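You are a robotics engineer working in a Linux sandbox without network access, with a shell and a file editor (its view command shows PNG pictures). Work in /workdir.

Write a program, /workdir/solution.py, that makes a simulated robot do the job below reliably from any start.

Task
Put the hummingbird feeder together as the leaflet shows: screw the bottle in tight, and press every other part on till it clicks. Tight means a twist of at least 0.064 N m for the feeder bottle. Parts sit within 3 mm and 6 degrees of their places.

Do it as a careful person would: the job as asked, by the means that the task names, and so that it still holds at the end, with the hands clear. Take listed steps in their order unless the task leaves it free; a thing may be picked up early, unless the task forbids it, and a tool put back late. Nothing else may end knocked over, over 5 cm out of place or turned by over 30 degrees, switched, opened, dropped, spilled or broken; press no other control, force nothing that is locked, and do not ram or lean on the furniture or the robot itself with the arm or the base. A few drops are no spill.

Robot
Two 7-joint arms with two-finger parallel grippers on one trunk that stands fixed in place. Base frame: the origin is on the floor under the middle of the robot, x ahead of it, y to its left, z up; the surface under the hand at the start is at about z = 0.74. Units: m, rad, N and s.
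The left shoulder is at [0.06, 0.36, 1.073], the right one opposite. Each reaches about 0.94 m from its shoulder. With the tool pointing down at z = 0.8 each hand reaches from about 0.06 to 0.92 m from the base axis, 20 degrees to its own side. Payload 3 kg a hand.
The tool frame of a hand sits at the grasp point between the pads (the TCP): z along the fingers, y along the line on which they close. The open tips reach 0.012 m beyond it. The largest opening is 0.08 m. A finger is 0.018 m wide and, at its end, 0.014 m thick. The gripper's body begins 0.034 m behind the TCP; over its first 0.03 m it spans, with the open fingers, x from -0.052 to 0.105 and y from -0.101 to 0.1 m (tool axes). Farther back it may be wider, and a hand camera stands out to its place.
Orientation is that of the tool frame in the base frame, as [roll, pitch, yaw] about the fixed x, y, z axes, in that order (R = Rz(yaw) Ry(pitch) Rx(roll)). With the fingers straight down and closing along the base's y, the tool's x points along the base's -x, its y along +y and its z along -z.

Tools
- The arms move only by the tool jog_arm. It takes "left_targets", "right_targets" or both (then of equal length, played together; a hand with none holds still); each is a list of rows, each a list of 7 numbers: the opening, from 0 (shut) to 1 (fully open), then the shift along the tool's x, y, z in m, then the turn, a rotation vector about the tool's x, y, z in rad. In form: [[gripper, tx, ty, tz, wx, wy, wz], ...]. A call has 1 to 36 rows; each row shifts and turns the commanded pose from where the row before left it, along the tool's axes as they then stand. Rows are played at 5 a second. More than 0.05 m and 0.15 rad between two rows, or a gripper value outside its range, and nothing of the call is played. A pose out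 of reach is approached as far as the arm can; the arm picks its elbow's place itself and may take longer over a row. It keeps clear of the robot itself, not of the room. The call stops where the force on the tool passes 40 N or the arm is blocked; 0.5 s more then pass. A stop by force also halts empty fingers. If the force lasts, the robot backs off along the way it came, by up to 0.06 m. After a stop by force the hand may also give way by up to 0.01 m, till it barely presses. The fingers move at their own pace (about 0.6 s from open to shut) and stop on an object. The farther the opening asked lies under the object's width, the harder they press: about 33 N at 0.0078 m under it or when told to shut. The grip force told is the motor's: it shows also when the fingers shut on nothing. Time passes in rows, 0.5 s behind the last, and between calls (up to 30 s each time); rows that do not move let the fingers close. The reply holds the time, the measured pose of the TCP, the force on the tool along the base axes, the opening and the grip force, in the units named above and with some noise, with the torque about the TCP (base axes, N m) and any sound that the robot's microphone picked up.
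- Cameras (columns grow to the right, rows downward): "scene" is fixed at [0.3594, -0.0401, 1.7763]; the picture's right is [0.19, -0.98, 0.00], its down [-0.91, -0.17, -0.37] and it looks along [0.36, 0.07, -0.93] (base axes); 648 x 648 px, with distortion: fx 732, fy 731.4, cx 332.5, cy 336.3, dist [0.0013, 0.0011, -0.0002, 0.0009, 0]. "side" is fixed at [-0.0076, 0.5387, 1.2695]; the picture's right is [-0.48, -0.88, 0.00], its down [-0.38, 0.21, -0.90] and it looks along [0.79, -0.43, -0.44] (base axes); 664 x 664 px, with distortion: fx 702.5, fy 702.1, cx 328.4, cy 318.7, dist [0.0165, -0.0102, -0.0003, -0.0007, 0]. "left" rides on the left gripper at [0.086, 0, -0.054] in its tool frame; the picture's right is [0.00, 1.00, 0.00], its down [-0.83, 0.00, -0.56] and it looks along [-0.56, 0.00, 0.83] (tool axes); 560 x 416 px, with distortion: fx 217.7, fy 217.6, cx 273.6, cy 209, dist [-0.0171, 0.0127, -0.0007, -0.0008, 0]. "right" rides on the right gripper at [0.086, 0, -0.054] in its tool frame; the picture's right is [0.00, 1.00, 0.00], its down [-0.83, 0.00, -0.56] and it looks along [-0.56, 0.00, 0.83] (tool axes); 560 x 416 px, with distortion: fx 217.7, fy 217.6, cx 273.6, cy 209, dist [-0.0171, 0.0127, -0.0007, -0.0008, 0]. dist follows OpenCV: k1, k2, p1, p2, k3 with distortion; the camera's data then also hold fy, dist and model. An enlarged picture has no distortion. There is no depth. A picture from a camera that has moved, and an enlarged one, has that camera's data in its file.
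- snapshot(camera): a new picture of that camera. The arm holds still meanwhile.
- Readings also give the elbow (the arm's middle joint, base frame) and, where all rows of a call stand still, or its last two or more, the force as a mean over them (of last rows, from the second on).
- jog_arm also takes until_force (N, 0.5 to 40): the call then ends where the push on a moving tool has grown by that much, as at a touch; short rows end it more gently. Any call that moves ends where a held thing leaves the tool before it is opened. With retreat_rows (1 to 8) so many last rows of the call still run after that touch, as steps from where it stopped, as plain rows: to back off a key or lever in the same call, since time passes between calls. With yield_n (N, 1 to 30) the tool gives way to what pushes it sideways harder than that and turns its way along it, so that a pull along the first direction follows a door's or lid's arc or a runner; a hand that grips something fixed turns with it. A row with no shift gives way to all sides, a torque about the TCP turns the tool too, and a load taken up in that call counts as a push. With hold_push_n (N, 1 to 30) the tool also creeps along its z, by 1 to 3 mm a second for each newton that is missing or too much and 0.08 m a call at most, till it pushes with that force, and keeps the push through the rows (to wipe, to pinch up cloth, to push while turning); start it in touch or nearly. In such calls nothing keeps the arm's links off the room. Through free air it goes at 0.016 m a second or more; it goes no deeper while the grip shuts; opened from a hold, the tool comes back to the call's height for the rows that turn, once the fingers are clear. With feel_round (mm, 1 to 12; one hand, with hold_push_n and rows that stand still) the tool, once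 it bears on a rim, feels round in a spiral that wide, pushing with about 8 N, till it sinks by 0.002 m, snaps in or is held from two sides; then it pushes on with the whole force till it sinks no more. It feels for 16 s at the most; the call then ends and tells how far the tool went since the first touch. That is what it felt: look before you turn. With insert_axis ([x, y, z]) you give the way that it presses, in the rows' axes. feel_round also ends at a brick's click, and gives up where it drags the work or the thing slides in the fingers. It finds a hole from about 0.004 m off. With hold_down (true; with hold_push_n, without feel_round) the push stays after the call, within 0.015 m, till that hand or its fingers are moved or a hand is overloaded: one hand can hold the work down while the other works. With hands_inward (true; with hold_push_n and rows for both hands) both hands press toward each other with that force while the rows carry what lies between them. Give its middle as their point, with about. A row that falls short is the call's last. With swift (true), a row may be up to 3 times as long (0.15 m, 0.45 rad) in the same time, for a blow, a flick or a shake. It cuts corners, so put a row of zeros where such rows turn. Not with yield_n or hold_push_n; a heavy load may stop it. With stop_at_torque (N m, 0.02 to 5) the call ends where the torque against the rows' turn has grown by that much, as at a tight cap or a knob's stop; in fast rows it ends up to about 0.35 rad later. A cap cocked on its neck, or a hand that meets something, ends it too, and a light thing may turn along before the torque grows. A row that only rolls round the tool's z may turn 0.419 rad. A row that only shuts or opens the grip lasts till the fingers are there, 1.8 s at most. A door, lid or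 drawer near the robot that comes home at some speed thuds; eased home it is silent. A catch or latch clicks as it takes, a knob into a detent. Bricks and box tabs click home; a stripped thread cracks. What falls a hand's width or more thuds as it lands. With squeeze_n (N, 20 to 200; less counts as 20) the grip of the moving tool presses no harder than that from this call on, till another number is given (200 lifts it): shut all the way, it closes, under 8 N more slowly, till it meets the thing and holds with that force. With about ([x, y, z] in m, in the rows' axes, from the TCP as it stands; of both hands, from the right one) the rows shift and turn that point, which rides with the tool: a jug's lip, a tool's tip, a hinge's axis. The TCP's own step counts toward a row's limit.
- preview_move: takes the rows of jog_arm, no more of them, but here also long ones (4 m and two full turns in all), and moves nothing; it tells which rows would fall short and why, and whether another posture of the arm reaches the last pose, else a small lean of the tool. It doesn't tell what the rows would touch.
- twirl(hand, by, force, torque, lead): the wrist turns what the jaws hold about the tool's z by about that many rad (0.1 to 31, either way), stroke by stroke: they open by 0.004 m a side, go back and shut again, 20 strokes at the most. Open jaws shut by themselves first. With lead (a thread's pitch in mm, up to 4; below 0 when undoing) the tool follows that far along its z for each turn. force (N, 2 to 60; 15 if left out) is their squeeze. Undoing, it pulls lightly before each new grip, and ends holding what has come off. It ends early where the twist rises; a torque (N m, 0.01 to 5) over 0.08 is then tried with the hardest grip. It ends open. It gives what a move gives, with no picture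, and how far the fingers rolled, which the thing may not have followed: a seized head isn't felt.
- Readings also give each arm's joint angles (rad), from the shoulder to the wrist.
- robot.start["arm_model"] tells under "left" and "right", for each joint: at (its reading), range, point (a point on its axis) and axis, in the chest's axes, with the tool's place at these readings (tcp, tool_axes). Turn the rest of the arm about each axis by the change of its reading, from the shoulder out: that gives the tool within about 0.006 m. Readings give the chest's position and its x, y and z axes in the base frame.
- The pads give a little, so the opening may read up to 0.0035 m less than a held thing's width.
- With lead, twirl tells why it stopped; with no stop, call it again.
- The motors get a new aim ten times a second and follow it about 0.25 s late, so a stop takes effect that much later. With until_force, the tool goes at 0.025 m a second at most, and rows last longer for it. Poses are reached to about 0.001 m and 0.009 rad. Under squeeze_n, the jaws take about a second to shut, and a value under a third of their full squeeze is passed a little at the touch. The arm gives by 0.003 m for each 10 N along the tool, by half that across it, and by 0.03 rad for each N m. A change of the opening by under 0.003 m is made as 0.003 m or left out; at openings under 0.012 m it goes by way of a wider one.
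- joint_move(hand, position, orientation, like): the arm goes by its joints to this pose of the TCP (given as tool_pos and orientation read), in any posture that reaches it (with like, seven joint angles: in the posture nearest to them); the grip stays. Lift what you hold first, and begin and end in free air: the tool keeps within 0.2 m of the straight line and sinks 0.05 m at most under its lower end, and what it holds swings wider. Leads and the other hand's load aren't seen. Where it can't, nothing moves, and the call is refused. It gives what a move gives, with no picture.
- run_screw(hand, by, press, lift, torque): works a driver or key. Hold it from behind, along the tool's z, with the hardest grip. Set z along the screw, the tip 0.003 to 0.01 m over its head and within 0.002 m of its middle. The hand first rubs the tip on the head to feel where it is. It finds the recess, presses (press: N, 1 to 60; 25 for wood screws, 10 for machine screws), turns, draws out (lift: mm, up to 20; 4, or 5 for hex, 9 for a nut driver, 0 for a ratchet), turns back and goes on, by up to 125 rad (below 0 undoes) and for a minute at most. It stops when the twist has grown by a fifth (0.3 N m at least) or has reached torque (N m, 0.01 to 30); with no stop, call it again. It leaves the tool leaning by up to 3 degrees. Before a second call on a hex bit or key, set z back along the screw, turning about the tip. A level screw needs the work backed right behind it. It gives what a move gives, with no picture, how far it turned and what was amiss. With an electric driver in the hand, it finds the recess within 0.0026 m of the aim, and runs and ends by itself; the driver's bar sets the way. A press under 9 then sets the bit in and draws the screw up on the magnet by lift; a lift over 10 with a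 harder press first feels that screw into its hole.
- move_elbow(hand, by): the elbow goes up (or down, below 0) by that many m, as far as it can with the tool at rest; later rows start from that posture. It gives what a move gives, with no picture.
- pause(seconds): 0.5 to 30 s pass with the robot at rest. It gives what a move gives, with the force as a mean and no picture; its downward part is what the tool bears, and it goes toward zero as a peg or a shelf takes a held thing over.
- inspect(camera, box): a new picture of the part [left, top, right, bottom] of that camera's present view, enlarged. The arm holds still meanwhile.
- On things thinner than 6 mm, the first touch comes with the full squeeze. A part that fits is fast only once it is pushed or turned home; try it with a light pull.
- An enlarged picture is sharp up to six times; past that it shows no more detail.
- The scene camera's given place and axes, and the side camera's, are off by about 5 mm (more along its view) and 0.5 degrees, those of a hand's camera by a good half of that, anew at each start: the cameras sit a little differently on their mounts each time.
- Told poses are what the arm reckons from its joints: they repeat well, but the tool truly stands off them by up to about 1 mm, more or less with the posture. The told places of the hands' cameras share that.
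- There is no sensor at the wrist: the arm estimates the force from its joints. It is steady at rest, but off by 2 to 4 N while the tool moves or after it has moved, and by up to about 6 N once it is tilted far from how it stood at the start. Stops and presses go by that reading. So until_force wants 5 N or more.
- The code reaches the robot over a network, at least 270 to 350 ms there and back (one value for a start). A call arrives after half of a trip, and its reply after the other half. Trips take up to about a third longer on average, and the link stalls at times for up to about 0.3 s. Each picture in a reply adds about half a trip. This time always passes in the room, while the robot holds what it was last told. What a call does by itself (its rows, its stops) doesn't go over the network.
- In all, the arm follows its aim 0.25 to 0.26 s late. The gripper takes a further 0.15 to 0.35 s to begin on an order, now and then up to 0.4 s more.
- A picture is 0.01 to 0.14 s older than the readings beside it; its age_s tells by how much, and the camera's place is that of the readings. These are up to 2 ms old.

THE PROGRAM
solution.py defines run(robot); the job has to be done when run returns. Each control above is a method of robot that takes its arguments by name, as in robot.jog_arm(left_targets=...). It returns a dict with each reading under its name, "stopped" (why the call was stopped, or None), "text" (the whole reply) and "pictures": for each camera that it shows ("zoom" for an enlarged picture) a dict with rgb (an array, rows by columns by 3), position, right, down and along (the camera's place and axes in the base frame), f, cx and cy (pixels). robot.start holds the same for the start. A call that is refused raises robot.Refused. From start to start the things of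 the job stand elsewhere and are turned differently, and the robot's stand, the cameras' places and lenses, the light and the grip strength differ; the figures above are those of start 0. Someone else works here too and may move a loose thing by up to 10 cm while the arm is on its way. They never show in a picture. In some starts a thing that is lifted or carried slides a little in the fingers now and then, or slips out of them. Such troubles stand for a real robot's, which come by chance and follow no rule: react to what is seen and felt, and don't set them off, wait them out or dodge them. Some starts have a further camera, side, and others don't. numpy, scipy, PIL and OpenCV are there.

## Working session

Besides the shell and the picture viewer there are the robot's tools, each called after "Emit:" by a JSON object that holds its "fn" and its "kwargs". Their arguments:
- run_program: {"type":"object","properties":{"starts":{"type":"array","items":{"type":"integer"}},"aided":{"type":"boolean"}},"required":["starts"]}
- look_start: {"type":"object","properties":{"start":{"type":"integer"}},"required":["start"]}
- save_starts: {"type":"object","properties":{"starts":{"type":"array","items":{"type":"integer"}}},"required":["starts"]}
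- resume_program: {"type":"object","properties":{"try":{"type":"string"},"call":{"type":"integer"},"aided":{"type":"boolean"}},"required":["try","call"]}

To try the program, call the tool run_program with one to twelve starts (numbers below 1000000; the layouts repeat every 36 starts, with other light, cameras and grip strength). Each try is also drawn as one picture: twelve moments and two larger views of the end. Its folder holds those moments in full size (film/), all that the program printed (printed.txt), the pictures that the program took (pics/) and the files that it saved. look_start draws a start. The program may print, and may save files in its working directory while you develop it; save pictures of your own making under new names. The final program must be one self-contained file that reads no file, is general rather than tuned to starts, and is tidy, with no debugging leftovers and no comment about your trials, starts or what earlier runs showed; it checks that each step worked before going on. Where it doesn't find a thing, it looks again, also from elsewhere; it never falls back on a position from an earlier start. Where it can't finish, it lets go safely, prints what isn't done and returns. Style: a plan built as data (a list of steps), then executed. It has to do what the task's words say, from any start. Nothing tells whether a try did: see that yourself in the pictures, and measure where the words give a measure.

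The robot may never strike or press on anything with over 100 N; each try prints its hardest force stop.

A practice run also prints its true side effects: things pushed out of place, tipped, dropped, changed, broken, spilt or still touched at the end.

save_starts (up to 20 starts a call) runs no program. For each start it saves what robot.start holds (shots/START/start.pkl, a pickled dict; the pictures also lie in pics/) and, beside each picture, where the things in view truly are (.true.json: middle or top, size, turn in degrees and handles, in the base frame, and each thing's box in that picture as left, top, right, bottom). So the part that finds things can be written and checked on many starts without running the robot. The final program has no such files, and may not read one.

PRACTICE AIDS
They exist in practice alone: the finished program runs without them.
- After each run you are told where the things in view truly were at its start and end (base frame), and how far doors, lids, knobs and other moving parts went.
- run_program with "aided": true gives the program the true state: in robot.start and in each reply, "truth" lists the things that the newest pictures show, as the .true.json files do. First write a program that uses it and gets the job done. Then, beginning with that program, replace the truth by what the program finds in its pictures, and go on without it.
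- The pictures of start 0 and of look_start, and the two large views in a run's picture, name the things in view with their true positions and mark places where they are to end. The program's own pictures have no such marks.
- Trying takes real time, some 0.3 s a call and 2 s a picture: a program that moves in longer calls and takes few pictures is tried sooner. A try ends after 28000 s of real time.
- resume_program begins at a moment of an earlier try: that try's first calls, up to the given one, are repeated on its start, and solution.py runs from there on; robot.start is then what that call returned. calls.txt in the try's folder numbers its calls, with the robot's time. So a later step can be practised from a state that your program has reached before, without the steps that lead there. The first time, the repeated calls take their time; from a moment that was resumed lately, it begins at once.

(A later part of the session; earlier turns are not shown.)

```bash
cd /workdir && cat src/a_shapes.py src/b_vision.py
```

```text
"""Puts the hummingbird feeder together in the leaflet's order.

The hand cameras find the parts by colour and measure them by their outlines. The job is a list of
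steps (make_plan) that run() carries out one by one; a step that fails is tried again after a new look.
Poses are 4 x 4 matrices in the base frame, in metres.
"""
import re
from dataclasses import dataclass, field, replace

import cv2
import numpy as np
from scipy.spatial.distance import cdist
from scipy.spatial.transform import Rotation

TABLE = 0.74
QUARTER = np.pi / 2
UP = np.array([0.0, 0.0, 1.0])


class Setback(Exception):
    """Something did not go as meant; the step can be tried again."""


# ---------------------------------------------------------------- geometry

def pose(place=(0, 0, 0), turn=(0, 0, 0)):
    matrix = np.eye(4)
    matrix[:3, :3] = Rotation.from_rotvec(turn).as_matrix()
    matrix[:3, 3] = place
    return matrix


def upright(xy, yaw=0.0, z=TABLE):
    return pose((xy[0], xy[1], z), (0, 0, yaw))


def shifted(frame, shift):
    return pose(shift) @ frame


def placed(frame, place):
    return shifted(frame, place - frame[:3, 3])


def at_height(frame, z):
    return shifted(frame, (z - frame[2, 3]) * UP)


def apply(frame, points):
    return np.asarray(points) @ frame[:3, :3].T + frame[:3, 3]


def heading(vector):
    return np.arctan2(vector[1], vector[0])


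def length(vector):
    return np.linalg.norm(vector, axis=-1)


def slant(frame):
    """The angle between the z axis of a frame and the vertical."""
    return np.arccos(np.clip(frame[2, 2], -1, 1))


def wrap(angle, period=2 * np.pi):
    return (angle + period / 2) % period - period / 2


def polar(radius, angle, z=0.0):
    return np.array([radius * np.cos(angle), radius * np.sin(angle), z])


def lathe(profile, sides=48, at=(0, 0, 0)):
    """The corners of a convex round body, from its (radius, height) pairs in mm."""
    angles = np.arange(sides) * 2 * np.pi / sides
    return np.array([polar(r, a, z) + at for r, z in profile for a in angles]) / 1000


def box(xs, ys, zs):
    return np.array([(x, y, z) for x in xs for y in ys for z in zs], float)


def hoop(radius, tube, z, sides):
    ball = [(tube * np.cos(a), tube * np.sin(a)) for a in np.radians([-75, -45, -15, 15, 45, 75])]
    knots = [lathe(ball, 12, polar(radius, k * 2 * np.pi / sides, z)) for k in range(sides)]
    return [np.vstack((knots[k - 1], knots[k])) for k in range(sides)]


# ---------------------------------------------------------------- the parts

@dataclass(frozen=True, eq=False)
class Kind:
    """A kind of part as convex pieces. Its frame has z along its axis, from its foot."""
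    name: str
    count: int
    colour: str
    radius: float       # of its footprint
    height: float
    waist: float        # its width where it is gripped
    ledge: float        # how far over its foot the fingertips stay
    fold: int           # how often its look repeats round its axis
    outline: tuple      # pieces whose edges show
    filling: tuple = ()  # pieces that only hide edges

    @property
    def period(self):
        return 2 * np.pi / self.fold


SEAT_RADIUS = 0.0505    # of the circle on which the cover's four pegs stand
ON_PEG = 0.0143         # the height of the bottle's mouth when it stands on the draining peg

DISH = Kind('dish', 1, 'red', 0.101, 0.042, 0.036, 0.018, 4,
            (lathe([(67.8, 0), (70, 24.3)], 96), *hoop(97.06, 3.3, 12.35, 24),
             *(apply(pose(turn=(0, 0, (k + 0.5) * QUARTER)), box((66, 97), (-3.6, 3.6), (9.3, 15.3)) / 1000)
               for k in range(4))),
            (lathe([(18, 0), (18, 42)]),))
COVER = Kind('cover', 1, 'red', 0.074, 0.025, 0.044, 0.0125, 4,
             (lathe([(73.6, 0), (74, 10.25)], 96),),
             (lathe([(22, 0), (22, 25)]),
              *(lathe([(5, 0), (5, 20)], 12, polar(SEAT_RADIUS * 1000, k * QUARTER)) for k in range(4))))
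FLOWER = Kind('flower', 4, 'white', 0.0165, 0.0185, 0.0316, 0.002, 5,
              (*(lathe([(8.71, 3), (8.71, 11.15)], 24, polar(7.82, k * 2 * np.pi / 5)) for k in range(5)),
               lathe([(5.58, 5), (5.58, 17.5), (4.3, 18.8)], 24)),
              (lathe([(9, 0), (9, 10)], 24),))
GUARD = Kind('bee guard', 4, 'yellow', 0.009, 0.0165, 0.018, 0.002, 6,
             (lathe([(9, 0), (9, 9.2)]),),
             (lathe([(8.3, 9), (7, 13), (4, 15.8), (1, 16.7)], 24),))
CAP = Kind('hanger cap', 1, 'red', 0.019, 0.04, 0.0378, 0.003, 2,
           (lathe([(18.9, 0), (18.9, 17.3)]),),
           (lathe([(16, 17.3), (11, 22), (11, 35), (5, 41)], 24),))
PEG = Kind('draining peg', 1, 'tan', 0.04, 0.042, 0.019, 0.017, 1,
           (lathe([(39.9, 0), (39.9, 11.9), (37.5, 14.3)], 96), lathe([(9.5, 10), (9.5, 37.9), (7, 42)], 24)))
BOTTLE = Kind('bottle', 1, 'blue', 0.028, 0.153, 0.056, 0.115, 1,
              (lathe([(13.5, 0), (13.5, 32.8)]),
               lathe([(13.5, 32.8), (27.6, 54), (27.6, 136.5), (23.7, 140.4)]),
               lathe([(7.8, 140), (7.8, 152.5)], 24)))
KINDS = (DISH, COVER, FLOWER, GUARD, CAP, PEG, BOTTLE)


def lying(xy, neck):
    """The pose of the bottle lying with its middle over xy and its neck toward that heading."""
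    middle = upright(xy, neck, TABLE + BOTTLE.radius) @ pose(turn=(0, -QUARTER, 0))
    return middle @ pose((0, 0, -BOTTLE.height / 2))


@dataclass(eq=False)
class Thing:
    kind: Kind
    pose: np.ndarray
    doubt: float = 0.001    # how far its place may be off
    sightings: int = 1
    fitted: list = field(default_factory=list)      # the parts on it, posed in its frame

    @property
    def middle(self):
        return apply(self.pose, (0, 0, self.kind.height / 2))

    @property
    def xy(self):
        return self.middle[:2]

    @property
    def yaw(self):
        return heading(self.pose[:, 0])

    @property
    def lies(self):
        return slant(self.pose) > 0.8

    def at(self, frame):
        return replace(self, pose=frame)

    def moved(self, frame):
        return self.at(frame @ self.pose)

    def settled(self):
        """The nearest pose in which it can rest: on the table or, for the upright bottle, on the peg."""
        if self.lies:
            return lying(self.xy, heading(-self.pose[:, 2]))
        return upright(self.xy, self.yaw, TABLE + ON_PEG * (self.kind is BOTTLE))

    def shape(self):
        """Its kind, together with the parts on it."""
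        shape = replace(self.kind, outline=list(self.kind.outline), filling=list(self.kind.filling))
        for part in self.fitted:
            if part.kind is COVER:
                shape = replace(shape, waist=COVER.waist, ledge=part.pose[2, 3] + COVER.ledge)
            edges = shape.outline if part.kind is COVER else shape.filling
            edges.extend(apply(part.pose, piece) for piece in part.kind.outline)
            shape.filling.extend(apply(part.pose, piece) for piece in part.kind.filling)
        return shape

    def pieces(self):
        shape = self.shape()
        return [apply(self.pose, piece) for piece in shape.outline + shape.filling]


# ---------------------------------------------------------------- pictures

CELL = 0.0025           # maps of the table: rows run along x, columns along y
CORNER = np.array([0.0, -1.05])
GRID = np.stack(np.meshgrid(np.arange(500), np.arange(780), indexing='ij'), -1) * CELL + CORNER


def cells(points):
    """Where points lie in a map, as an index."""
    index = np.rint((np.asarray(points)[..., :2] - CORNER) / CELL).astype(int)
    return np.clip(index[..., 0], 0, GRID.shape[0] - 1), np.clip(index[..., 1], 0, GRID.shape[1] - 1)


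def disc(radius):
    reach = int(round(radius / CELL))
    return cv2.getStructuringElement(cv2.MORPH_ELLIPSE, (2 * reach + 1, 2 * reach + 1))


def fill_hull(canvas, corners, value):
    corners = np.rint(np.clip(corners, -3e4, 3e4) * 16).astype(np.int32)
    cv2.fillConvexPoly(canvas, cv2.convexHull(corners), value, cv2.LINE_8, 4)


def sample(image, pixels):
    spots = pixels.astype(np.float32).reshape(len(pixels), -1, 2)
    values = cv2.remap(image, spots[..., 0], spots[..., 1], cv2.INTER_LINEAR, borderMode=cv2.BORDER_REPLICATE)
    return values.reshape(*pixels.shape[:-1], 3)


def ramp(x, low, high):
    return np.clip((x - low) / (high - low), 0, 1)


def tint(rgb):
    """Red over green, blue over green and brightness, as logarithms."""
    rgb = rgb + np.float32(8)
    return np.log(np.stack((rgb[..., 0] / rgb[..., 1], rgb[..., 2] / rgb[..., 1], rgb.sum(-1)), -1))


def table_tint(rgb):
    """The commonest pale green of a picture: the table, as this camera shows it in this light."""
    tints = tint(cv2.blur(rgb.astype(np.float32), (5, 5))).reshape(-1, 3)
    tints = tints[(tints[:, 2] > 4.8) & (tints[:, 0] < -0.05) & (tints[:, 1] < -0.15)]
    middle = np.array([-0.14, -0.3])
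    for spread in (0.2, 0.1, 0.06, 0.04):
        alike = tints[length(tints[:, :2] - middle) < spread]
        middle = np.median(alike[:, :2], 0)
    return np.median(alike, 0)


def against_table(rgb, table):
    """The tints of a picture, taken against the table's as the light changes slowly across it."""
    tints = tint(rgb) - table.astype(np.float32)
    coarse = cv2.resize(tints, None, fx=0.25, fy=0.25, interpolation=cv2.INTER_AREA)
    usable = cv2.resize(rgb, coarse.shape[1::-1], interpolation=cv2.INTER_AREA)[..., ::2].max(-1) < 235
    drift = np.zeros_like(coarse)
    for _ in range(5):
        alike = (usable & np.all(np.abs(coarse - drift) < (0.06, 0.1, 0.5), -1))[..., None].astype(np.float32)
        blurred = cv2.GaussianBlur(np.dstack((coarse * alike, alike)), (0, 0), 5)
        drift = np.clip(blurred[..., :3] / (blurred[..., 3:] + 0.003), (-0.15, -0.25, -0.5), (0.15, 0.25, 0.3))
    return tints - cv2.resize(drift.astype(np.float32), rgb.shape[1::-1])


COLOURS = {             # how well a tint, taken against the table's, matches: 0 to 1
    'table': lambda r, b, light: ramp(-abs(r), -0.12, -0.07) * ramp(-abs(b), -0.22, -0.12) * ramp(light, -1, -0.7),
    'red': lambda r, b, light: ramp(r, 0.5, 0.9) * ramp(r + b, -0.2, 0.2),
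    'white': lambda r, b, light: ramp(r, 0.04, 0.11) * ramp(-r, -0.7, -0.45) * ramp(b, 0.03, 0.1)
    * ramp(light, -0.8, -0.4),
    'yellow': lambda r, b, light: ramp(-b, 0.6, 1.0) * ramp(r, 0.05, 0.15) * ramp(-r, -1, -0.8),
    'tan': lambda r, b, light: ramp(r, 0.1, 0.2) * ramp(-r, -0.9, -0.7) * ramp(-b, -0.08, 0.04) * ramp(b, -1, -0.8),
    'blue': lambda r, b, light: ramp(b - r, 0.1, 0.26) * ramp(-r, -0.06, 0) * ramp(light, -1.4, -1),
    'bluer': lambda r, b, light: 6 * (b - r),   # unbounded: the clear bottle tints whatever is behind it
}


def finger_pieces(gap):
    """The fingers as convex pieces in the tool frame."""
    pieces = []
    for side in (-1, 1):
        inner = side * gap / 2
        knuckle = box((-0.0095, 0.0095), (inner, inner + side * 0.017), (-0.007,))
        pieces.append(np.vstack((knuckle, box((-0.009, 0.009), (inner, inner + side * 0.014), (0.012,)))))
        pieces.append(np.vstack((knuckle, box((-0.011, 0.011), (inner, inner + side * 0.028), (-0.034,)))))
    return pieces


@dataclass
class Eye:
    """A hand camera: its pose in the tool frame, and how it shows the table."""
    mount: np.ndarray
    table: np.ndarray


class View:
    """A picture of a hand camera."""

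    def __init__(self, picture, eye, tool, gap, load=None):
        self.eye, self.tool = eye, tool
        self.rgb = cv2.GaussianBlur(picture['rgb'].astype(np.float32), (0, 0), 0.7)
        self.tints = against_table(self.rgb, eye.table)
        self.size = np.array(self.rgb.shape[1::-1])
        self.focal = np.array([picture['f'], picture.get('fy', picture['f'])])
        self.centre = np.array([picture['cx'], picture['cy']])
        self.distortion = picture.get('dist', (0, 0, 0, 0))[:4]
        palm = box((-0.03, 0.03), (-0.1, 0.1), (-0.034, -0.05))
        hand = self.covers(apply(tool, p) for p in (palm, *finger_pieces(gap), *(load.pieces() if load else ())))
        self.clear = cv2.distanceTransform(1 - hand, cv2.DIST_L2, 3) > self.focal[0] * 0.02

    @property
    def origin(self):
        return apply(self.tool, self.eye.mount[:3, 3])

    def project(self, points, mount=None):
        camera = self.tool @ (self.eye.mount if mount is None else mount)
        local = (points - camera[:3, 3]) @ camera[:3, :3]
        x, y = np.moveaxis(np.clip(local[..., :2] / np.maximum(local[..., 2:], 1e-4), -4, 4), -1, 0)
        k1, k2, p1, p2 = self.distortion
        r2 = x * x + y * y
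        gain = 1 + k1 * r2 + k2 * r2 * r2
        bent = (x * gain + 2 * p1 * x * y + p2 * (r2 + 2 * x * x), y * gain + 2 * p2 * x * y + p1 * (r2 + 2 * y * y))
        return np.stack(bent, -1) * self.focal + self.centre

    def within(self, mask, pixels):
        index = np.rint(np.clip(pixels, 0, self.size - 1)).astype(int)
        return np.all((pixels > 2) & (pixels < self.size - 3), -1) & mask[index[..., 1], index[..., 0]]

    def shows(self, pixels):
        return self.within(self.clear, pixels)

    def match(self, colour, pixels):
        return COLOURS[colour](*np.moveaxis(sample(self.tints, pixels), -1, 0))

    def covers(self, pieces):
        """The mask of the pixels that these convex pieces cover."""
        mask = np.zeros(self.rgb.shape[:2], np.uint8)
        for piece in pieces:
            fill_hull(mask, self.project(piece), 1)
        return mask

    def on_level(self, point, z):
        """Where the line of sight through a point passes the height z."""
        ray = point - self.origin
        return self.origin + ray * (z - self.origin[2]) / ray[2]


# ---------------------------------------------------------------- measuring a part by its outline

def outline_samples(view, kind, frame, held):
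    """Points of the part (in its own frame) on its outline in this view, their pixels and outward normals."""
    beside = view.covers(apply(frame, piece) for piece in kind.outline + kind.filling) == 0
    drawn = [view.project(apply(frame, piece)) for piece in kind.outline]
    step = np.clip(np.ptp(np.vstack(drawn), axis=0).max() / 40, 1.5, 8)
    found = []
    for piece, corners in zip(kind.outline, drawn):
        ring = cv2.convexHull(corners.astype(np.float32), returnPoints=False)[:, 0]
        sides = corners[np.roll(ring, -1)] - corners[ring]
        marks = np.r_[0, np.cumsum(length(sides))]
        along = np.arange(step / 2, marks[-1], max(step, marks[-1] / 600))
        side = np.searchsorted(marks, along, 'right') - 1
        part = ((along - marks[side]) / length(sides[side]))[:, None]
        points = piece[ring[side]] * (1 - part) + piece[np.roll(ring, -1)[side]] * part
        found.append(np.c_[points, sides[side, ::-1] * (1, -1) / length(sides[side])[:, None]])
    points, normals = np.hsplit(np.vstack(found), [3])
    pixels = view.project(apply(frame, points))
    keep = view.within(beside & (view.clear | held), pixels + 2.5 * normals)
    return points[keep], pixels[keep], normals[keep]


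def likeness(view, kind, frame, pixels):
    """How much more these pixels look like what lies inside the part's outline than like its surroundings."""
    body = view.covers(apply(frame, piece) for piece in kind.outline + kind.filling)
    depth = cv2.distanceTransform(body, cv2.DIST_L2, 3) - cv2.distanceTransform(1 - body, cv2.DIST_L2, 3)
    weights, densities = np.float32((14, 14, 6)), []
    tints = sample(view.tints, pixels).reshape(-1, 3) * weights
    for low, high in ((0.1, 1), (-0.7, -0.1)):
        examples = view.tints[(depth >= low * depth.max()) & (depth <= high * depth.max())] * weights
        examples = examples[::len(examples) // 200 + 1]
        densities.append(np.mean((1 + cdist(tints, examples, 'sqeuclidean')) ** -3, 1))
    return (densities[0] / (densities[0] + densities[1])).reshape(pixels.shape[:-1])


def find_edges(view, kind, frame, search, held):
    """Looks along the outline's normals for where the part's colour ends."""
    points, pixels, normals = outline_samples(view, kind, frame, held)
    if len(points) < 8:
        return None
    scale = view.focal[0] / length(apply(frame, points) - view.origin)
    reach, width = int(search * np.median(scale)) + 2, 3 if np.median(scale) < 5000 else 5
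    steps = np.arange(-reach - width, reach + width + 1)
    lines = pixels[:, None] + steps[None, :, None] * normals[:, None]
    if kind.colour == 'white':      # white takes on whatever light or shade falls on it
        inside = ramp(likeness(view, kind, frame, lines), 0.2, 0.8)
    else:
        inside = view.match('bluer' if kind.colour == 'blue' else kind.colour, lines)
    total = np.c_[np.zeros(len(lines)), np.cumsum(inside, 1)]
    at = np.arange(width, len(steps) - width)
    drop = (total[:, at] - total[:, at - width] - total[:, at + width + 1] + total[:, at + 1]) / width
    best = np.argmax(np.minimum(drop, 0.9 + 0.1 * np.sqrt(np.abs(drop))) - 0.15 * np.abs(steps[at]) / reach, 1)
    rows = np.arange(len(best))
    window = sample(view.rgb, lines[rows[:, None], at[best, None] + np.arange(-width, width + 1)])
    contrast = window[:, :1] - window[:, -1:]
    inner = ((window - window[:, -1:]) * contrast).sum(2) / ((contrast ** 2).sum(2) + 1e-6)
    offset = steps[at[best]] - width + np.clip(inner, 0, 1).sum(1) - 0.5
    sharp = drop[rows, best] > 0.55
    edges = pixels + offset[:, None] * normals
    return dict(view=view, points=points[sharp], edges=edges[sharp], normals=normals[sharp], scale=scale[sharp],
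                tried=len(points))


ON_TABLE = (0.01, 0.01, 0.0003, 0.002, 0.002, 0.3)
CAMERA_PLAY = (0.003, 0.003, 0.004, 0.006, 0.006, 0.006)


def fit(views, thing, play=ON_TABLE, axes=None, search=0.006, held=False, calibrate=False):
    """Fits a part's pose to its outline in some views and returns it with the share of the outline that agrees.

    play is how far the pose may be off: three shifts and three turns about its middle, in the given axes.
    With calibrate, the camera's mount is fitted too and comes as a third value.
    """
    pivot = pose(thing.middle)
    pivot[:3, :3] = np.eye(3) if axes is None else axes
    rest = np.linalg.inv(pivot) @ thing.pose
    spread = np.r_[play, CAMERA_PLAY if calibrate else []]
    guess = np.zeros(len(spread))
    no_spin = np.eye(3) - np.outer(rest[:3, 2], rest[:3, 2]) * (thing.kind not in (DISH, FLOWER))

    def unpack(x):
        mount = views[0].eye.mount
        return pivot @ pose(x[:3], no_spin @ x[3:6]) @ rest, mount @ pose(x[6:9], x[9:]) if calibrate else mount

    def misses(x, found):
        frame, mount = unpack(x)
        return np.concatenate([((e['view'].project(apply(frame, e['points']), mount) - e['edges'])
                                * e['normals']).sum(1) / e['scale'] for e in found])

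    support, shape = 0.0, thing.shape()
    for width in np.geomspace(search, 0.001, 6):
        frame, mount = unpack(guess)
        found = []
        for view in views:
            seen_at = view.tool @ view.eye.mount @ np.linalg.inv(view.tool @ mount) @ frame
            found.append(find_edges(view, shape, seen_at, width, held))
        if any(e is None or len(e['points']) < 6 for e in found):
            support = 0.0
            break
        scale = np.concatenate([e['scale'] for e in found])
        weight = np.concatenate([np.full(len(e['scale']), min(1, 60 / len(e['scale']))) for e in found])
        noise = 0.0002 + 0.3 / scale
        for _ in range(2):
            miss = misses(guess, found)
            slope = np.array([misses(guess + 1e-5 * unit, found) - miss for unit in np.eye(len(guess))]) / 1e-5
            trust = weight / noise ** 2 / (1 + (miss / (0.3 * width + 0.3 / scale)) ** 2)
            guess = guess - np.linalg.solve((slope * trust) @ slope.T + np.diag(spread ** -2),
                                            slope @ (trust * miss) + guess * spread ** -2)
        support = np.sum(np.abs(misses(guess, found)) < 0.0006 + 1 / scale) / sum(e['tried'] for e in found)
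    frame, mount = unpack(guess)
    return (frame, support, mount) if calibrate else (frame, support)


MARKS = {               # the points of a part that tell how it is turned: spokes, peg holes, ribs and ring
    DISH: [polar(r, (k + 0.5) * QUARTER + a, 0.013) for k in range(4) for r in np.linspace(0.074, 0.092, 7)
           for a in (-0.03, 0, 0.03)],
    COVER: [polar(SEAT_RADIUS, k * QUARTER, 0.019) + polar(0.0028 * (j > 0), j * np.pi / 4)
            for k in range(4) for j in range(9)],
    GUARD: [polar(0.008 * np.cos(a), k * np.pi / 3, 0.0085 + 0.008 * np.sin(a)) for k in range(6)
            for a in (0.5, 0.7, 0.9, 1.1)],
    CAP: [(0.0087 * np.cos(a), 0, 0.03 + 0.0087 * np.sin(a)) for a in np.linspace(-0.8, np.pi + 0.8, 20)],
}


def turn_to_marks(view, thing):
    """A part's pose, turned about its axis till its marks lie where the picture has them."""
    kind, frame = thing.kind, thing.pose
    if kind not in MARKS:
        return frame
    phases = np.linspace(-np.pi, np.pi, 120, endpoint=False)
    turned = [frame @ pose(turn=(0, 0, phase / kind.fold)) for phase in phases]
    pixels = view.project(np.array([apply(option, MARKS[kind]) for option in turned]))
    seen = view.shows(pixels)
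    score = np.log(sample(view.rgb, pixels)[..., 0] + 8)
    if kind is COVER:
        score = score.reshape(len(turned), 4, -1)
        score = np.clip(np.sort(score[..., 1:], -1)[..., 1] - score[..., 0], -0.1, 0.6)
        seen = seen.reshape(len(turned), 4, -1).all(-1)
    if kind is CAP:
        score = view.match('yellow', pixels)
    if kind is DISH:
        score = view.match('red', pixels)
        all_but_spokes = [piece for piece in thing.pieces() if len(piece) > 8]
        seen &= view.within(cv2.dilate(view.covers(all_but_spokes), np.ones((3, 3))) == 0, pixels)
    score = (score * seen).sum(1) / np.maximum(seen.sum(1), seen.shape[1] / (12 if kind is DISH else 3))
    crest = np.maximum(score - 0.7 * score.max() - 0.3 * np.median(score), 0)
    crest *= np.cos(phases - phases[np.argmax(score)]) > 0.3
    return frame @ pose(turn=(0, 0, np.angle(crest @ np.exp(1j * phases)) / kind.fold))


def centred_on_hole(view, flower):
    """A flower's pose, shifted till the hole in its stem lies on the darkest dot nearby."""
    shifts = box(*[np.linspace(-0.008, 0.008, 33)] * 2, (0,))
    dot = [polar(0.0035 * (k > 0), k * np.pi / 4, FLOWER.height) for k in range(9)]
    light = sample(view.tints, view.project(apply(flower.pose, shifts[:, None] + dot)))[..., 2]
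    return flower.pose @ pose(shifts[np.argmax(light[:, 1:].min(1) - light[:, 0])])


def best_of(fits):
    return max(fits, key=lambda result: result[1])


def measure(view, thing, search=0.006):
    """The pose of a part that lies about where it is thought to, and how well that fits the picture."""
    kind = thing.kind
    frame, support = fit([view], thing, search=search)
    if kind is DISH:
        turned = thing.at(turn_to_marks(view, thing.at(frame)))
        return best_of([(frame, support), fit([view], turned, search=search / 2)])
    if kind is FLOWER:
        starts = [centred_on_hole(view, thing) @ pose(turn=(0, 0, k * kind.period / 4)) for k in range(4)]
        frame, support = best_of([(frame, support), *(fit([view], thing.at(start), search=0.003) for start in starts)])
    return turn_to_marks(view, thing.at(frame)), support


# ---------------------------------------------------------------- finding parts

PATTERNS = {            # rings round a part's middle: inner and outer radius, least and most of its colour
    DISH: ((0.0, 0.065, 0.45, 1), (0.095, 0.1, 0.55, 1), (0.108, 0.12, 0, 0.3)),
    COVER: ((0.025, 0.072, 0.75, 1), (0.08, 0.1, 0, 0.25)),
    PEG: ((0.0, 0.038, 0.55, 1), (0.048, 0.06, 0, 0.25)),
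    CAP: ((0.0, 0.018, 0.6, 1), (0.029, 0.04, 0, 0.3)),
    FLOWER: ((0.0, 0.014, 0.55, 1), (0.025, 0.036, 0, 0.2)),
    GUARD: ((0.0, 0.008, 0.45, 1), (0.018, 0.028, 0, 0.2)),
}


def largest_patch(mask):
    _, labels, stats, _ = cv2.connectedComponentsWithStats(mask.astype(np.uint8))
    return labels == 1 + np.argmax(np.r_[stats[1:, cv2.CC_STAT_AREA], 0])


def convex_patch(mask):
    hull = np.zeros(mask.shape, np.uint8)
    if mask.any():
        fill_hull(hull, np.argwhere(mask)[:, ::-1], 1)
    return hull > 0


def room_inside(mask):
    """For each cell, how far it is to the rim of the mask."""
    return cv2.distanceTransform(mask.astype(np.uint8), cv2.DIST_L2, 5) * CELL


class Sight:
    """What a wide view shows, laid out as a map of the table."""
    LEVEL = TABLE + 0.009

    def __init__(self, view):
        self.view = view
        pixels = view.project(np.dstack((GRID, np.full(GRID.shape[:2], self.LEVEL))))
        self.obliquity = length(GRID - view.origin[:2]) / (view.origin[2] - TABLE)
        self.seen = view.shows(pixels) & (self.obliquity < 2.2)
        tints = np.moveaxis(sample(view.tints, pixels), -1, 0)
        self.layers = {name: colour(*tints) * self.seen for name, colour in COLOURS.items()}
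        self.bare = self.layers['table'] > 0.5

    def band(self, colour, inner, outer):
        """The share of a colour in a ring round each cell, and the share of that ring that is in sight."""
        ring = (length(np.moveaxis(np.indices(disc(outer).shape), 0, -1) - len(disc(outer)) // 2) * CELL)
        ring = ((ring >= inner) & (ring <= outer)).astype(np.float32)
        seen, coloured = (cv2.filter2D(x.astype(np.float32), -1, ring / ring.sum())
                          for x in (self.seen, self.layers[colour]))
        return np.clip(coloured / np.maximum(seen, 0.05), 0, 1), seen

    def peaks(self, kind):
        """Where the colours lie as they do round a part of this kind."""
        small = kind.radius < 0.03
        good, score = self.obliquity < 1.5, 0
        for inner, outer, least, most in PATTERNS[kind]:
            share, seen = self.band(kind.colour, inner, outer)
            good &= (share >= least) & (share <= most) & (seen > (0.75 if small else 0.4))
            score = score + (share if least else -share)
        good &= self.band('table', inner, outer)[0] > 0.3
        if kind is GUARD:
            good &= self.band('red', 0, 0.02)[0] < 0.15
        if small:
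            _, labels, stats, _ = cv2.connectedComponentsWithStats((self.layers[kind.colour] > 0.4).astype(np.uint8))
            spans = np.r_[0, stats[1:, 2:4].max(1)] * CELL
            good &= (cv2.dilate(spans[labels], disc(0.005)) < 0.09) | (kind is CAP)
        score = cv2.GaussianBlur(score, (0, 0), 1)
        good &= score >= cv2.dilate(score, disc(min(kind.radius, 0.02)))
        return GRID[good][np.argsort(-score[good])]

    def bottles(self):
        """For each patch that may be the bottle, some poses to try."""
        blue = cv2.morphologyEx((self.layers['blue'] > 0.5).astype(np.uint8), cv2.MORPH_CLOSE, disc(0.008))
        count, labels = cv2.connectedComponents(cv2.morphologyEx(blue, cv2.MORPH_OPEN, disc(0.008)))
        for label in range(1, count):
            patch = GRID[labels == label]
            if 0.003 < len(patch) * CELL ** 2 < 0.025:
                centre = np.r_[patch.mean(0), self.LEVEL]
                middle = self.view.on_level(centre, TABLE + BOTTLE.radius)
                axis = heading(np.linalg.eigh(np.cov(patch.T))[1][:, 1])
                poses = [lying(middle + polar(0.012, axis + end), axis + end + skew)
                         for end in (0, np.pi) for skew in (0, -0.2, 0.2)]
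                if self.view.origin[2] > TABLE + 0.25:
                    poses.append(upright(self.view.on_level(centre, TABLE + 0.12), 0, TABLE + ON_PEG))
                yield [Thing(BOTTLE, frame) for frame in poses]

    def lacks(self, thing):
        """Whether the table shows bare where this thing should be."""
        spot = length(GRID - thing.xy) < 0.6 * thing.kind.radius + thing.doubt + 0.004
        return self.bare[spot].mean() > 0.8 and self.layers[thing.kind.colour][spot].mean() < 0.02

    def things(self, kinds, fitted):
        """The parts that this view shows on the table, the larger first; the dish bears the fitted ones."""
        found = []
        for kind in sorted(kinds, key=lambda k: -k.radius):
            blank = Thing(kind, pose(), fitted=fitted if kind is DISH else [])
            guesses = self.bottles() if kind is BOTTLE else ([blank.at(upright(xy))] for xy in self.peaks(kind))
            for options in guesses:
                if kind is not BOTTLE and any(length(options[0].xy - t.xy) < t.kind.radius for t in found):
                    continue
                frame, support = options[0].pose, 1
                if kind not in (FLOWER, GUARD):
                    search = 0.016 if kind is BOTTLE else 0.006
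                    frame, support = best_of(measure(self.view, option, search) for option in options)
                if support > 0.5:
                    doubt = 0.025 * length(frame[:3, 3] - self.view.origin)
                    found.append(replace(blank, pose=blank.at(frame).settled(), doubt=doubt))
        return found
```

```bash
cd /workdir && cat src/c_arm.py src/d_bench.py
```

```text
# ---------------------------------------------------------------- the arms

WIDEST = 0.08
DOWNWARD = pose(turn=(0, np.pi, 0))


def hand_pose(place, yaw=0.0, lean=(0, 0)):
    """The tool pointing down, turned by yaw (at 0 its camera faces ahead), then swung toward lean, by its length."""
    return pose(place, (lean[1], -lean[0], 0)) @ pose(turn=(0, 0, yaw)) @ DOWNWARD


def hand_yaw(tool):
    return np.arctan2(-tool[..., 1, 0] - tool[..., 0, 1], tool[..., 1, 1] - tool[..., 0, 0])


def hand_lean(tool):
    return polar(np.pi - slant(tool), heading(tool[:, 2]))[:2]


def points_level(tool):
    return slant(tool) < 2.25


def as_row(step):
    return (*step[:3, 3], *Rotation.from_matrix(step[:3, :3]).as_rotvec())


class Arm:
    """One arm with its gripper and camera. What it holds is its load, posed in the tool frame."""

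    def __init__(self, robot, name):
        self.robot, self.name = robot, name
        self.side = 1 if name == 'left' else -1
        self.shoulder = np.add(robot.start['chest position'], robot.start['arm_model'][name]['point'][1])
        self.rest = hand_pose((0.55, 0.38 * self.side, 1.08))
        self.read(robot.start)
        self.opening, self.load, self.held_gap = WIDEST, None, 0.0
        self.calibrated = self.clicked = False
        picture = robot.start['pictures'][name]
        camera = pose(picture['position'])
        camera[:3, :3] = Rotation.from_matrix(np.c_[picture['right'], picture['down'], picture['along']]).as_matrix()
        self.eye = Eye(np.linalg.inv(self.tool) @ camera, table_tint(picture['rgb']))

    def read(self, reply):
        turn = Rotation.from_euler('xyz', reply[f'{self.name}_orientation']).as_rotvec()
        self.tool = pose(reply[f'{self.name}_tool_pos'], turn)
        self.gap = reply[f'{self.name}_finger_gap']
        self.twist = reply[f'{self.name}_joint angles'][2]

    def heed(self, reply):
        """Reads the reply to a move, with what was heard and whether the load is still there."""
        self.read(reply)
        for sound in re.findall('snap|click|pop', reply['text'].partition('heard')[2]):
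            self.clicked = sound != 'pop'
        if self.load and self.gap < self.held_gap - 0.008:
            name, self.load = self.load.kind.name, None
            raise Setback(f'the {name} slipped out of the fingers')

    def bearing(self, places):
        return heading(np.moveaxis(places[..., :2] - self.shoulder[:2], -1, 0))

    def spin(self, tools):
        """How far the wrist is turned from the middle of its range."""
        return wrap(hand_yaw(tools) - self.bearing(tools[..., :3, 3]) + self.side * np.pi / 4)

    def strain(self, tools):
        """0 for an easy pose, more toward the ends of the arm's reach and the wrist's turn, inf beyond them."""
        axis = tools[..., :3, 2]
        wrist = tools[..., :3, 3] - 0.207 * axis - self.shoulder
        along = np.sum(wrist * axis, -1)
        stretch = np.hypot(length(wrist - along[..., None] * axis) - 0.088, along)
        spin = np.abs(self.spin(tools))
        strain = ramp(stretch, 0.62, 0.705) ** 2 + 0.4 * ramp(spin, 1.0, 2.6) ** 2
        strain += ramp(-self.side * np.cross(wrist, axis)[..., 2] / length(wrist), 0.1, 0.5)    # the elbow swings out
        return np.where((stretch < 0.705) & (stretch > 0.26) & (spin < 2.6), strain, np.inf)

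    def rows(self, stations, step=0.04):
        """Rows for jog_arm that lead through these poses, turning the way that the wrist can."""
        poses = [self.tool]
        for end in stations:
            begin = poses[-1]
            turn = self.spin(end) - self.spin(begin) + wrap(self.bearing(end[:3, 3]) - self.bearing(begin[:3, 3]))
            shift, swing = end[:3, 3] - begin[:3, 3], hand_lean(end) - hand_lean(begin)
            count = int(max(length(shift) / step, np.hypot(turn, length(swing)) / 0.115)) + 1
            poses += [hand_pose(begin[:3, 3] + shift * t, hand_yaw(begin) + turn * t, hand_lean(begin) + swing * t)
                      for t in np.arange(1, count + 1) / count]
        return [as_row(np.linalg.inv(a) @ b) for a, b in zip(poses, poses[1:])]

    def targets(self, rows):
        return {f'{self.name}_targets': [[self.opening / WIDEST, *map(float, row)] for row in rows]}

    def jog(self, rows=(), rest=0, **options):
        """Plays rows, then that many that stand still, and returns the last reply."""
        rows = [*rows, *[(0,) * 6] * rest]
        for first in range(0, len(rows), 36):
            reply = self.robot.jog_arm(**self.targets(rows[first:first + 36]), **options)
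            self.heed(reply)
            if reply['stopped']:
                break
        return reply

    def play(self, rows, rest=2, **options):
        stopped = self.jog(rows, rest, **options)['stopped']
        if stopped:
            raise Setback(f'the {self.name} arm {stopped}')

    def move(self, *stations, step=0.04, **options):
        self.play(self.rows(stations, step), **options)

    def swing_to(self, goal):
        """Goes to a pose by its joints, into the posture with the elbow up."""
        wrist = (1.7, 1, -2.5) if points_level(goal) else (0, 1, self.side * self.spin(goal) - np.pi / 4)
        like = (-self.side * self.bearing(goal[:3, 3]), 0.5, 0, 1.9, *wrist)
        orientation = Rotation.from_matrix(goal[:3, :3]).as_euler('xyz')
        self.heed(self.robot.joint_move(hand=self.name, position=goal[:3, 3].tolist(),
                                        orientation=orientation.tolist(), like=np.array(like).tolist()))

    def reaches(self, *stations):
        """Whether the robot finds that the arm can follow this way."""
        rows = self.rows(stations)
        stride = -(-len(rows) // 36)
        joined = []
        for first in range(0, len(rows), stride):
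            step = np.linalg.multi_dot([np.eye(4), *(pose(row[:3], row[3:]) for row in rows[first:first + stride])])
            joined.append(as_row(step))
        try:
            return 'every row is in reach' in self.robot.preview_move(**self.targets(joined))['text']
        except self.robot.Refused:
            return False

    def set_fingers(self, opening):
        self.opening = min(opening, WIDEST)
        self.jog(rest=1)

    def close_on(self, kind):
        self.set_fingers(0)
        self.held_gap = self.gap
        if not 0.4 * kind.waist < self.gap < kind.waist + 0.004:
            raise Setback(f'the fingers did not close on the {kind.name}')

    def touch(self, goal, beyond=0.004):
        """Goes toward a pose, and a little lower, till something is felt. Returns how far over it; inf for no touch."""
        stopped = self.jog(self.rows([shifted(goal, -beyond * UP)], 0.002), rest=2, until_force=6)['stopped']
        return self.tool[2, 3] - goal[2, 3] if stopped else np.inf

    def press(self):
        """Presses down, harder and harder, till a click is heard."""
        for force in (10, 18, 25, 30):
            if not self.clicked:
                self.jog(rest=6, hold_push_n=force)
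        if not self.clicked:
            self.jog(self.rows([shifted(self.tool, -0.014 * UP)], 0.001), until_force=37)

    def look(self):
        picture = self.robot.snapshot(camera=self.name)['pictures'][self.name]
        return View(picture, self.eye, self.tool, self.gap, self.load)


# ---------------------------------------------------------------- what is where

PALM = np.vstack((box(np.linspace(-0.035, 0.035, 8), np.linspace(-0.102, 0.102, 21), (-0.034,)),
                  box((-0.035, 0.035), np.linspace(-0.102, 0.102, 11), (-0.06, -0.1)),
                  box(np.linspace(0.065, 0.105, 5), (-0.02, -0.007, 0.007, 0.02), (-0.044,)),
                  box((0.115,), (-0.02, 0, 0.02), (-0.06, -0.08)),
                  lathe([(60, -120), (75, -170), (75, -250)], 16)))
FOREARM = box((0.05, 0.09, 0.13, 0.17), np.linspace(-0.08, 0.08, 7), (-0.07,))


def finger_points(gap):
    return np.array([(x, side * (gap / 2 + share * thick), z) for side in (-1, 1)
                     for z, thick in ((0.012, 0.014), (-0.007, 0.017), (-0.02, 0.023))
                     for x in np.linspace(-0.009, 0.009, 4) for share in np.linspace(0, 1, 4)])


def carried(frames, points):
    """The points as each of many frames holds them."""
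    return np.einsum('nij,pj->npi', frames[:, :3, :3], points) + frames[:, None, :3, 3]


def relief(things):
    """A map of how high the things stand."""
    heights = np.zeros(GRID.shape[:2], np.float32)
    for piece in sorted((piece for thing in things for piece in thing.pieces()), key=lambda p: p[:, 2].max()):
        fill_hull(heights, (piece[:, 1::-1] - CORNER[::-1]) / CELL, float(piece[:, 2].max()))
    return heights


class Bench:
    """What is known of the table: its top, what rises behind it, the loose things and the parts on the dish."""

    def __init__(self):
        self.things, self.fitted = [], []
        self.margin = self.backdrop = self.site = None

    def all(self, kind):
        return sorted((t for t in self.things if t.kind is kind), key=lambda t: -t.sightings)

    def due(self, kind):
        return kind.count - sum(part.kind is kind for part in self.fitted)

    def missing(self, kinds=KINDS):
        return [kind for kind in kinds if len(self.all(kind)) < self.due(kind)]

    def drop(self, thing):
        self.things = [t for t in self.things if t is not thing]

    def standing(self, without=()):
        return [thing for thing in self.things if thing not in without]

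    def chart(self, sights):
        """Maps the table top. What ends it, as seen from the robot, is taken to rise steeply."""
        bare, seen = sum(s.bare * 1 for s in sights), sum(s.seen * 1 for s in sights)
        top = cv2.morphologyEx((bare > 0.45 * seen).astype(np.uint8), cv2.MORPH_OPEN, disc(0.008))
        self.margin = room_inside(convex_patch(largest_patch(top)))
        for sight in sights:
            self.note(sight)
        top |= (room_inside(relief(self.things) == 0) < 0.04) & (bare > 0) | (relief(self.things) > 0)
        top = largest_patch(cv2.morphologyEx(top, cv2.MORPH_CLOSE, disc(0.025))) & (self.margin > 0)
        top = ~largest_patch(~top)
        self.margin = room_inside(top)
        radius, sector = length(GRID), ((heading(np.moveaxis(GRID, -1, 0)) + np.pi) / 0.01).astype(int)
        near, far = np.full((2, sector.max() + 1), np.inf)
        np.minimum.at(near, sector[top], radius[top])
        beyond = ~top & (radius > near[sector] + 0.08)
        np.minimum.at(far, sector[beyond], radius[beyond])
        depth = radius - far[sector]
        self.backdrop = np.where(depth > 0, TABLE + 2 * depth, 0).astype(np.float32)

    def note(self, sight, measured=None):
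        """Takes in what a view shows: things that are new, that have moved or that are gone."""
        self.things = [thing for thing in self.things if thing is measured or not sight.lacks(thing)]
        for new in sight.things([kind for kind in KINDS if self.due(kind)], self.fitted):
            same = [t for t in self.all(new.kind) if length(t.xy - new.xy) < 2 * new.kind.radius + 0.006]
            covered = any(t.kind.radius > new.kind.radius > length(t.xy - new.xy) - t.kind.radius + 0.009
                          for t in self.things if new.kind is not BOTTLE)
            if same and measured not in same:
                self.update(same[0], new.pose, new.doubt)
            elif not same and not covered and self.margin[cells(new.xy)] > 0.012:
                self.things.append(new)

    @staticmethod
    def update(thing, frame, doubt):
        """Gives a thing a newly seen pose, unless the old one was surer and still agrees."""
        new = thing.at(frame)
        frame = new.settled()
        thing.sightings += 1
        if doubt <= thing.doubt or length(new.xy - thing.xy) > doubt + thing.doubt:
            if thing.kind is DISH:
                frame = upright(new.xy, thing.yaw + wrap(new.yaw - thing.yaw, QUARTER))
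            thing.pose, thing.doubt = frame, doubt

    def risk(self, arm, tools, gap, target=None, without=()):
        """For each tool pose: 0 if the hand is well clear of everything, more if it is close, inf if it would touch."""
        ground = np.maximum(self.backdrop, TABLE)
        others = np.maximum(relief(self.standing((target, *without))), ground)
        everything = np.maximum(relief(self.standing(without)), ground)
        wrists = tools[:, :3, 3] - 0.207 * tools[:, :3, 2]
        forearms = np.array([upright(w, arm.bearing(w) + np.pi, w[2]) for w in wrists])
        fingers = carried(tools, finger_points(gap))
        body = np.hstack((carried(tools, PALM), carried(forearms, FOREARM)))
        risk = np.zeros(len(tools))
        for spare, price in ((0.0025, np.inf), (0.0075, 0.6), (0.0125, 0.3), (0.02, 0.15)):
            touches = np.any(fingers[..., 2] < cv2.dilate(others, disc(spare))[cells(fingers)] + 0.0005, 1)
            wider = cv2.dilate(everything, disc(spare + 0.005))
            touches |= np.any(body[..., 2] < wider[cells(body)] + min(0.6 * spare, 0.004), 1)
            risk[touches] += price
        return risk

    def room(self, without=()):
        """For each cell, how far it is to the nearest thing or to the place that is kept for the dish."""
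        free = relief(self.standing(without)) == 0
        if self.site is not None:
            free &= length(GRID - self.site) > DISH.radius + 0.005
        return room_inside(free)


def grip_across(frame, along, tilt, roll=0.0, side=np.pi):
    """A grip on a lying part, that far from its foot: the fingers tilted toward the foot and rolled about the part."""
    axes = pose(apply(frame, (0, 0, along)), heading(-frame[:, 2]) * UP) @ pose(turn=(roll, 0, 0))
    return axes @ pose(0.004 * UP, (0, -tilt, 0)) @ pose(turn=side * UP) @ DOWNWARD


def grips(thing):
    """The tool poses that grip a part."""
    kind = thing.shape()
    if thing.lies:
        return np.array([grip_across(thing.pose, along, tilt, roll, side) for along in (0.018, 0.064, 0.09, 0.118)
                         for side in (0, np.pi) for roll in (0, -0.17, 0.17, -0.33, 0.33)
                         for tilt in np.radians((-30, -20, -10, 0, 10, 20, 30))])
    yaws = np.radians(np.arange(0, 360, 15))
    if thing.kind is FLOWER:
        yaws = thing.yaw + QUARTER + np.arange(10) * kind.period / 2
    if thing.kind is COVER or thing.fitted:
        yaws = thing.yaw + np.radians([a + b for a in (45, 135, 225, 315) for b in (-15, 0, 15)])
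    return np.array([hand_pose(apply(thing.pose, (0, 0, kind.ledge + 0.012 * np.cos(tilt) + 0.009 * abs(np.sin(tilt)))),
                               yaw, polar(tilt, yaw)[:2])
                     for yaw in yaws for tilt in np.radians((0, -7, 7, -14, 14, -21, 21, -28, -35, -42))])


def upending_grips(frame):
    """The grips on the lying bottle from which the hand can stand it on its neck, which its camera then sees."""
    return np.array([grip_across(frame, 0.118, tilt) for tilt in np.radians((30, 25, 20))])
```

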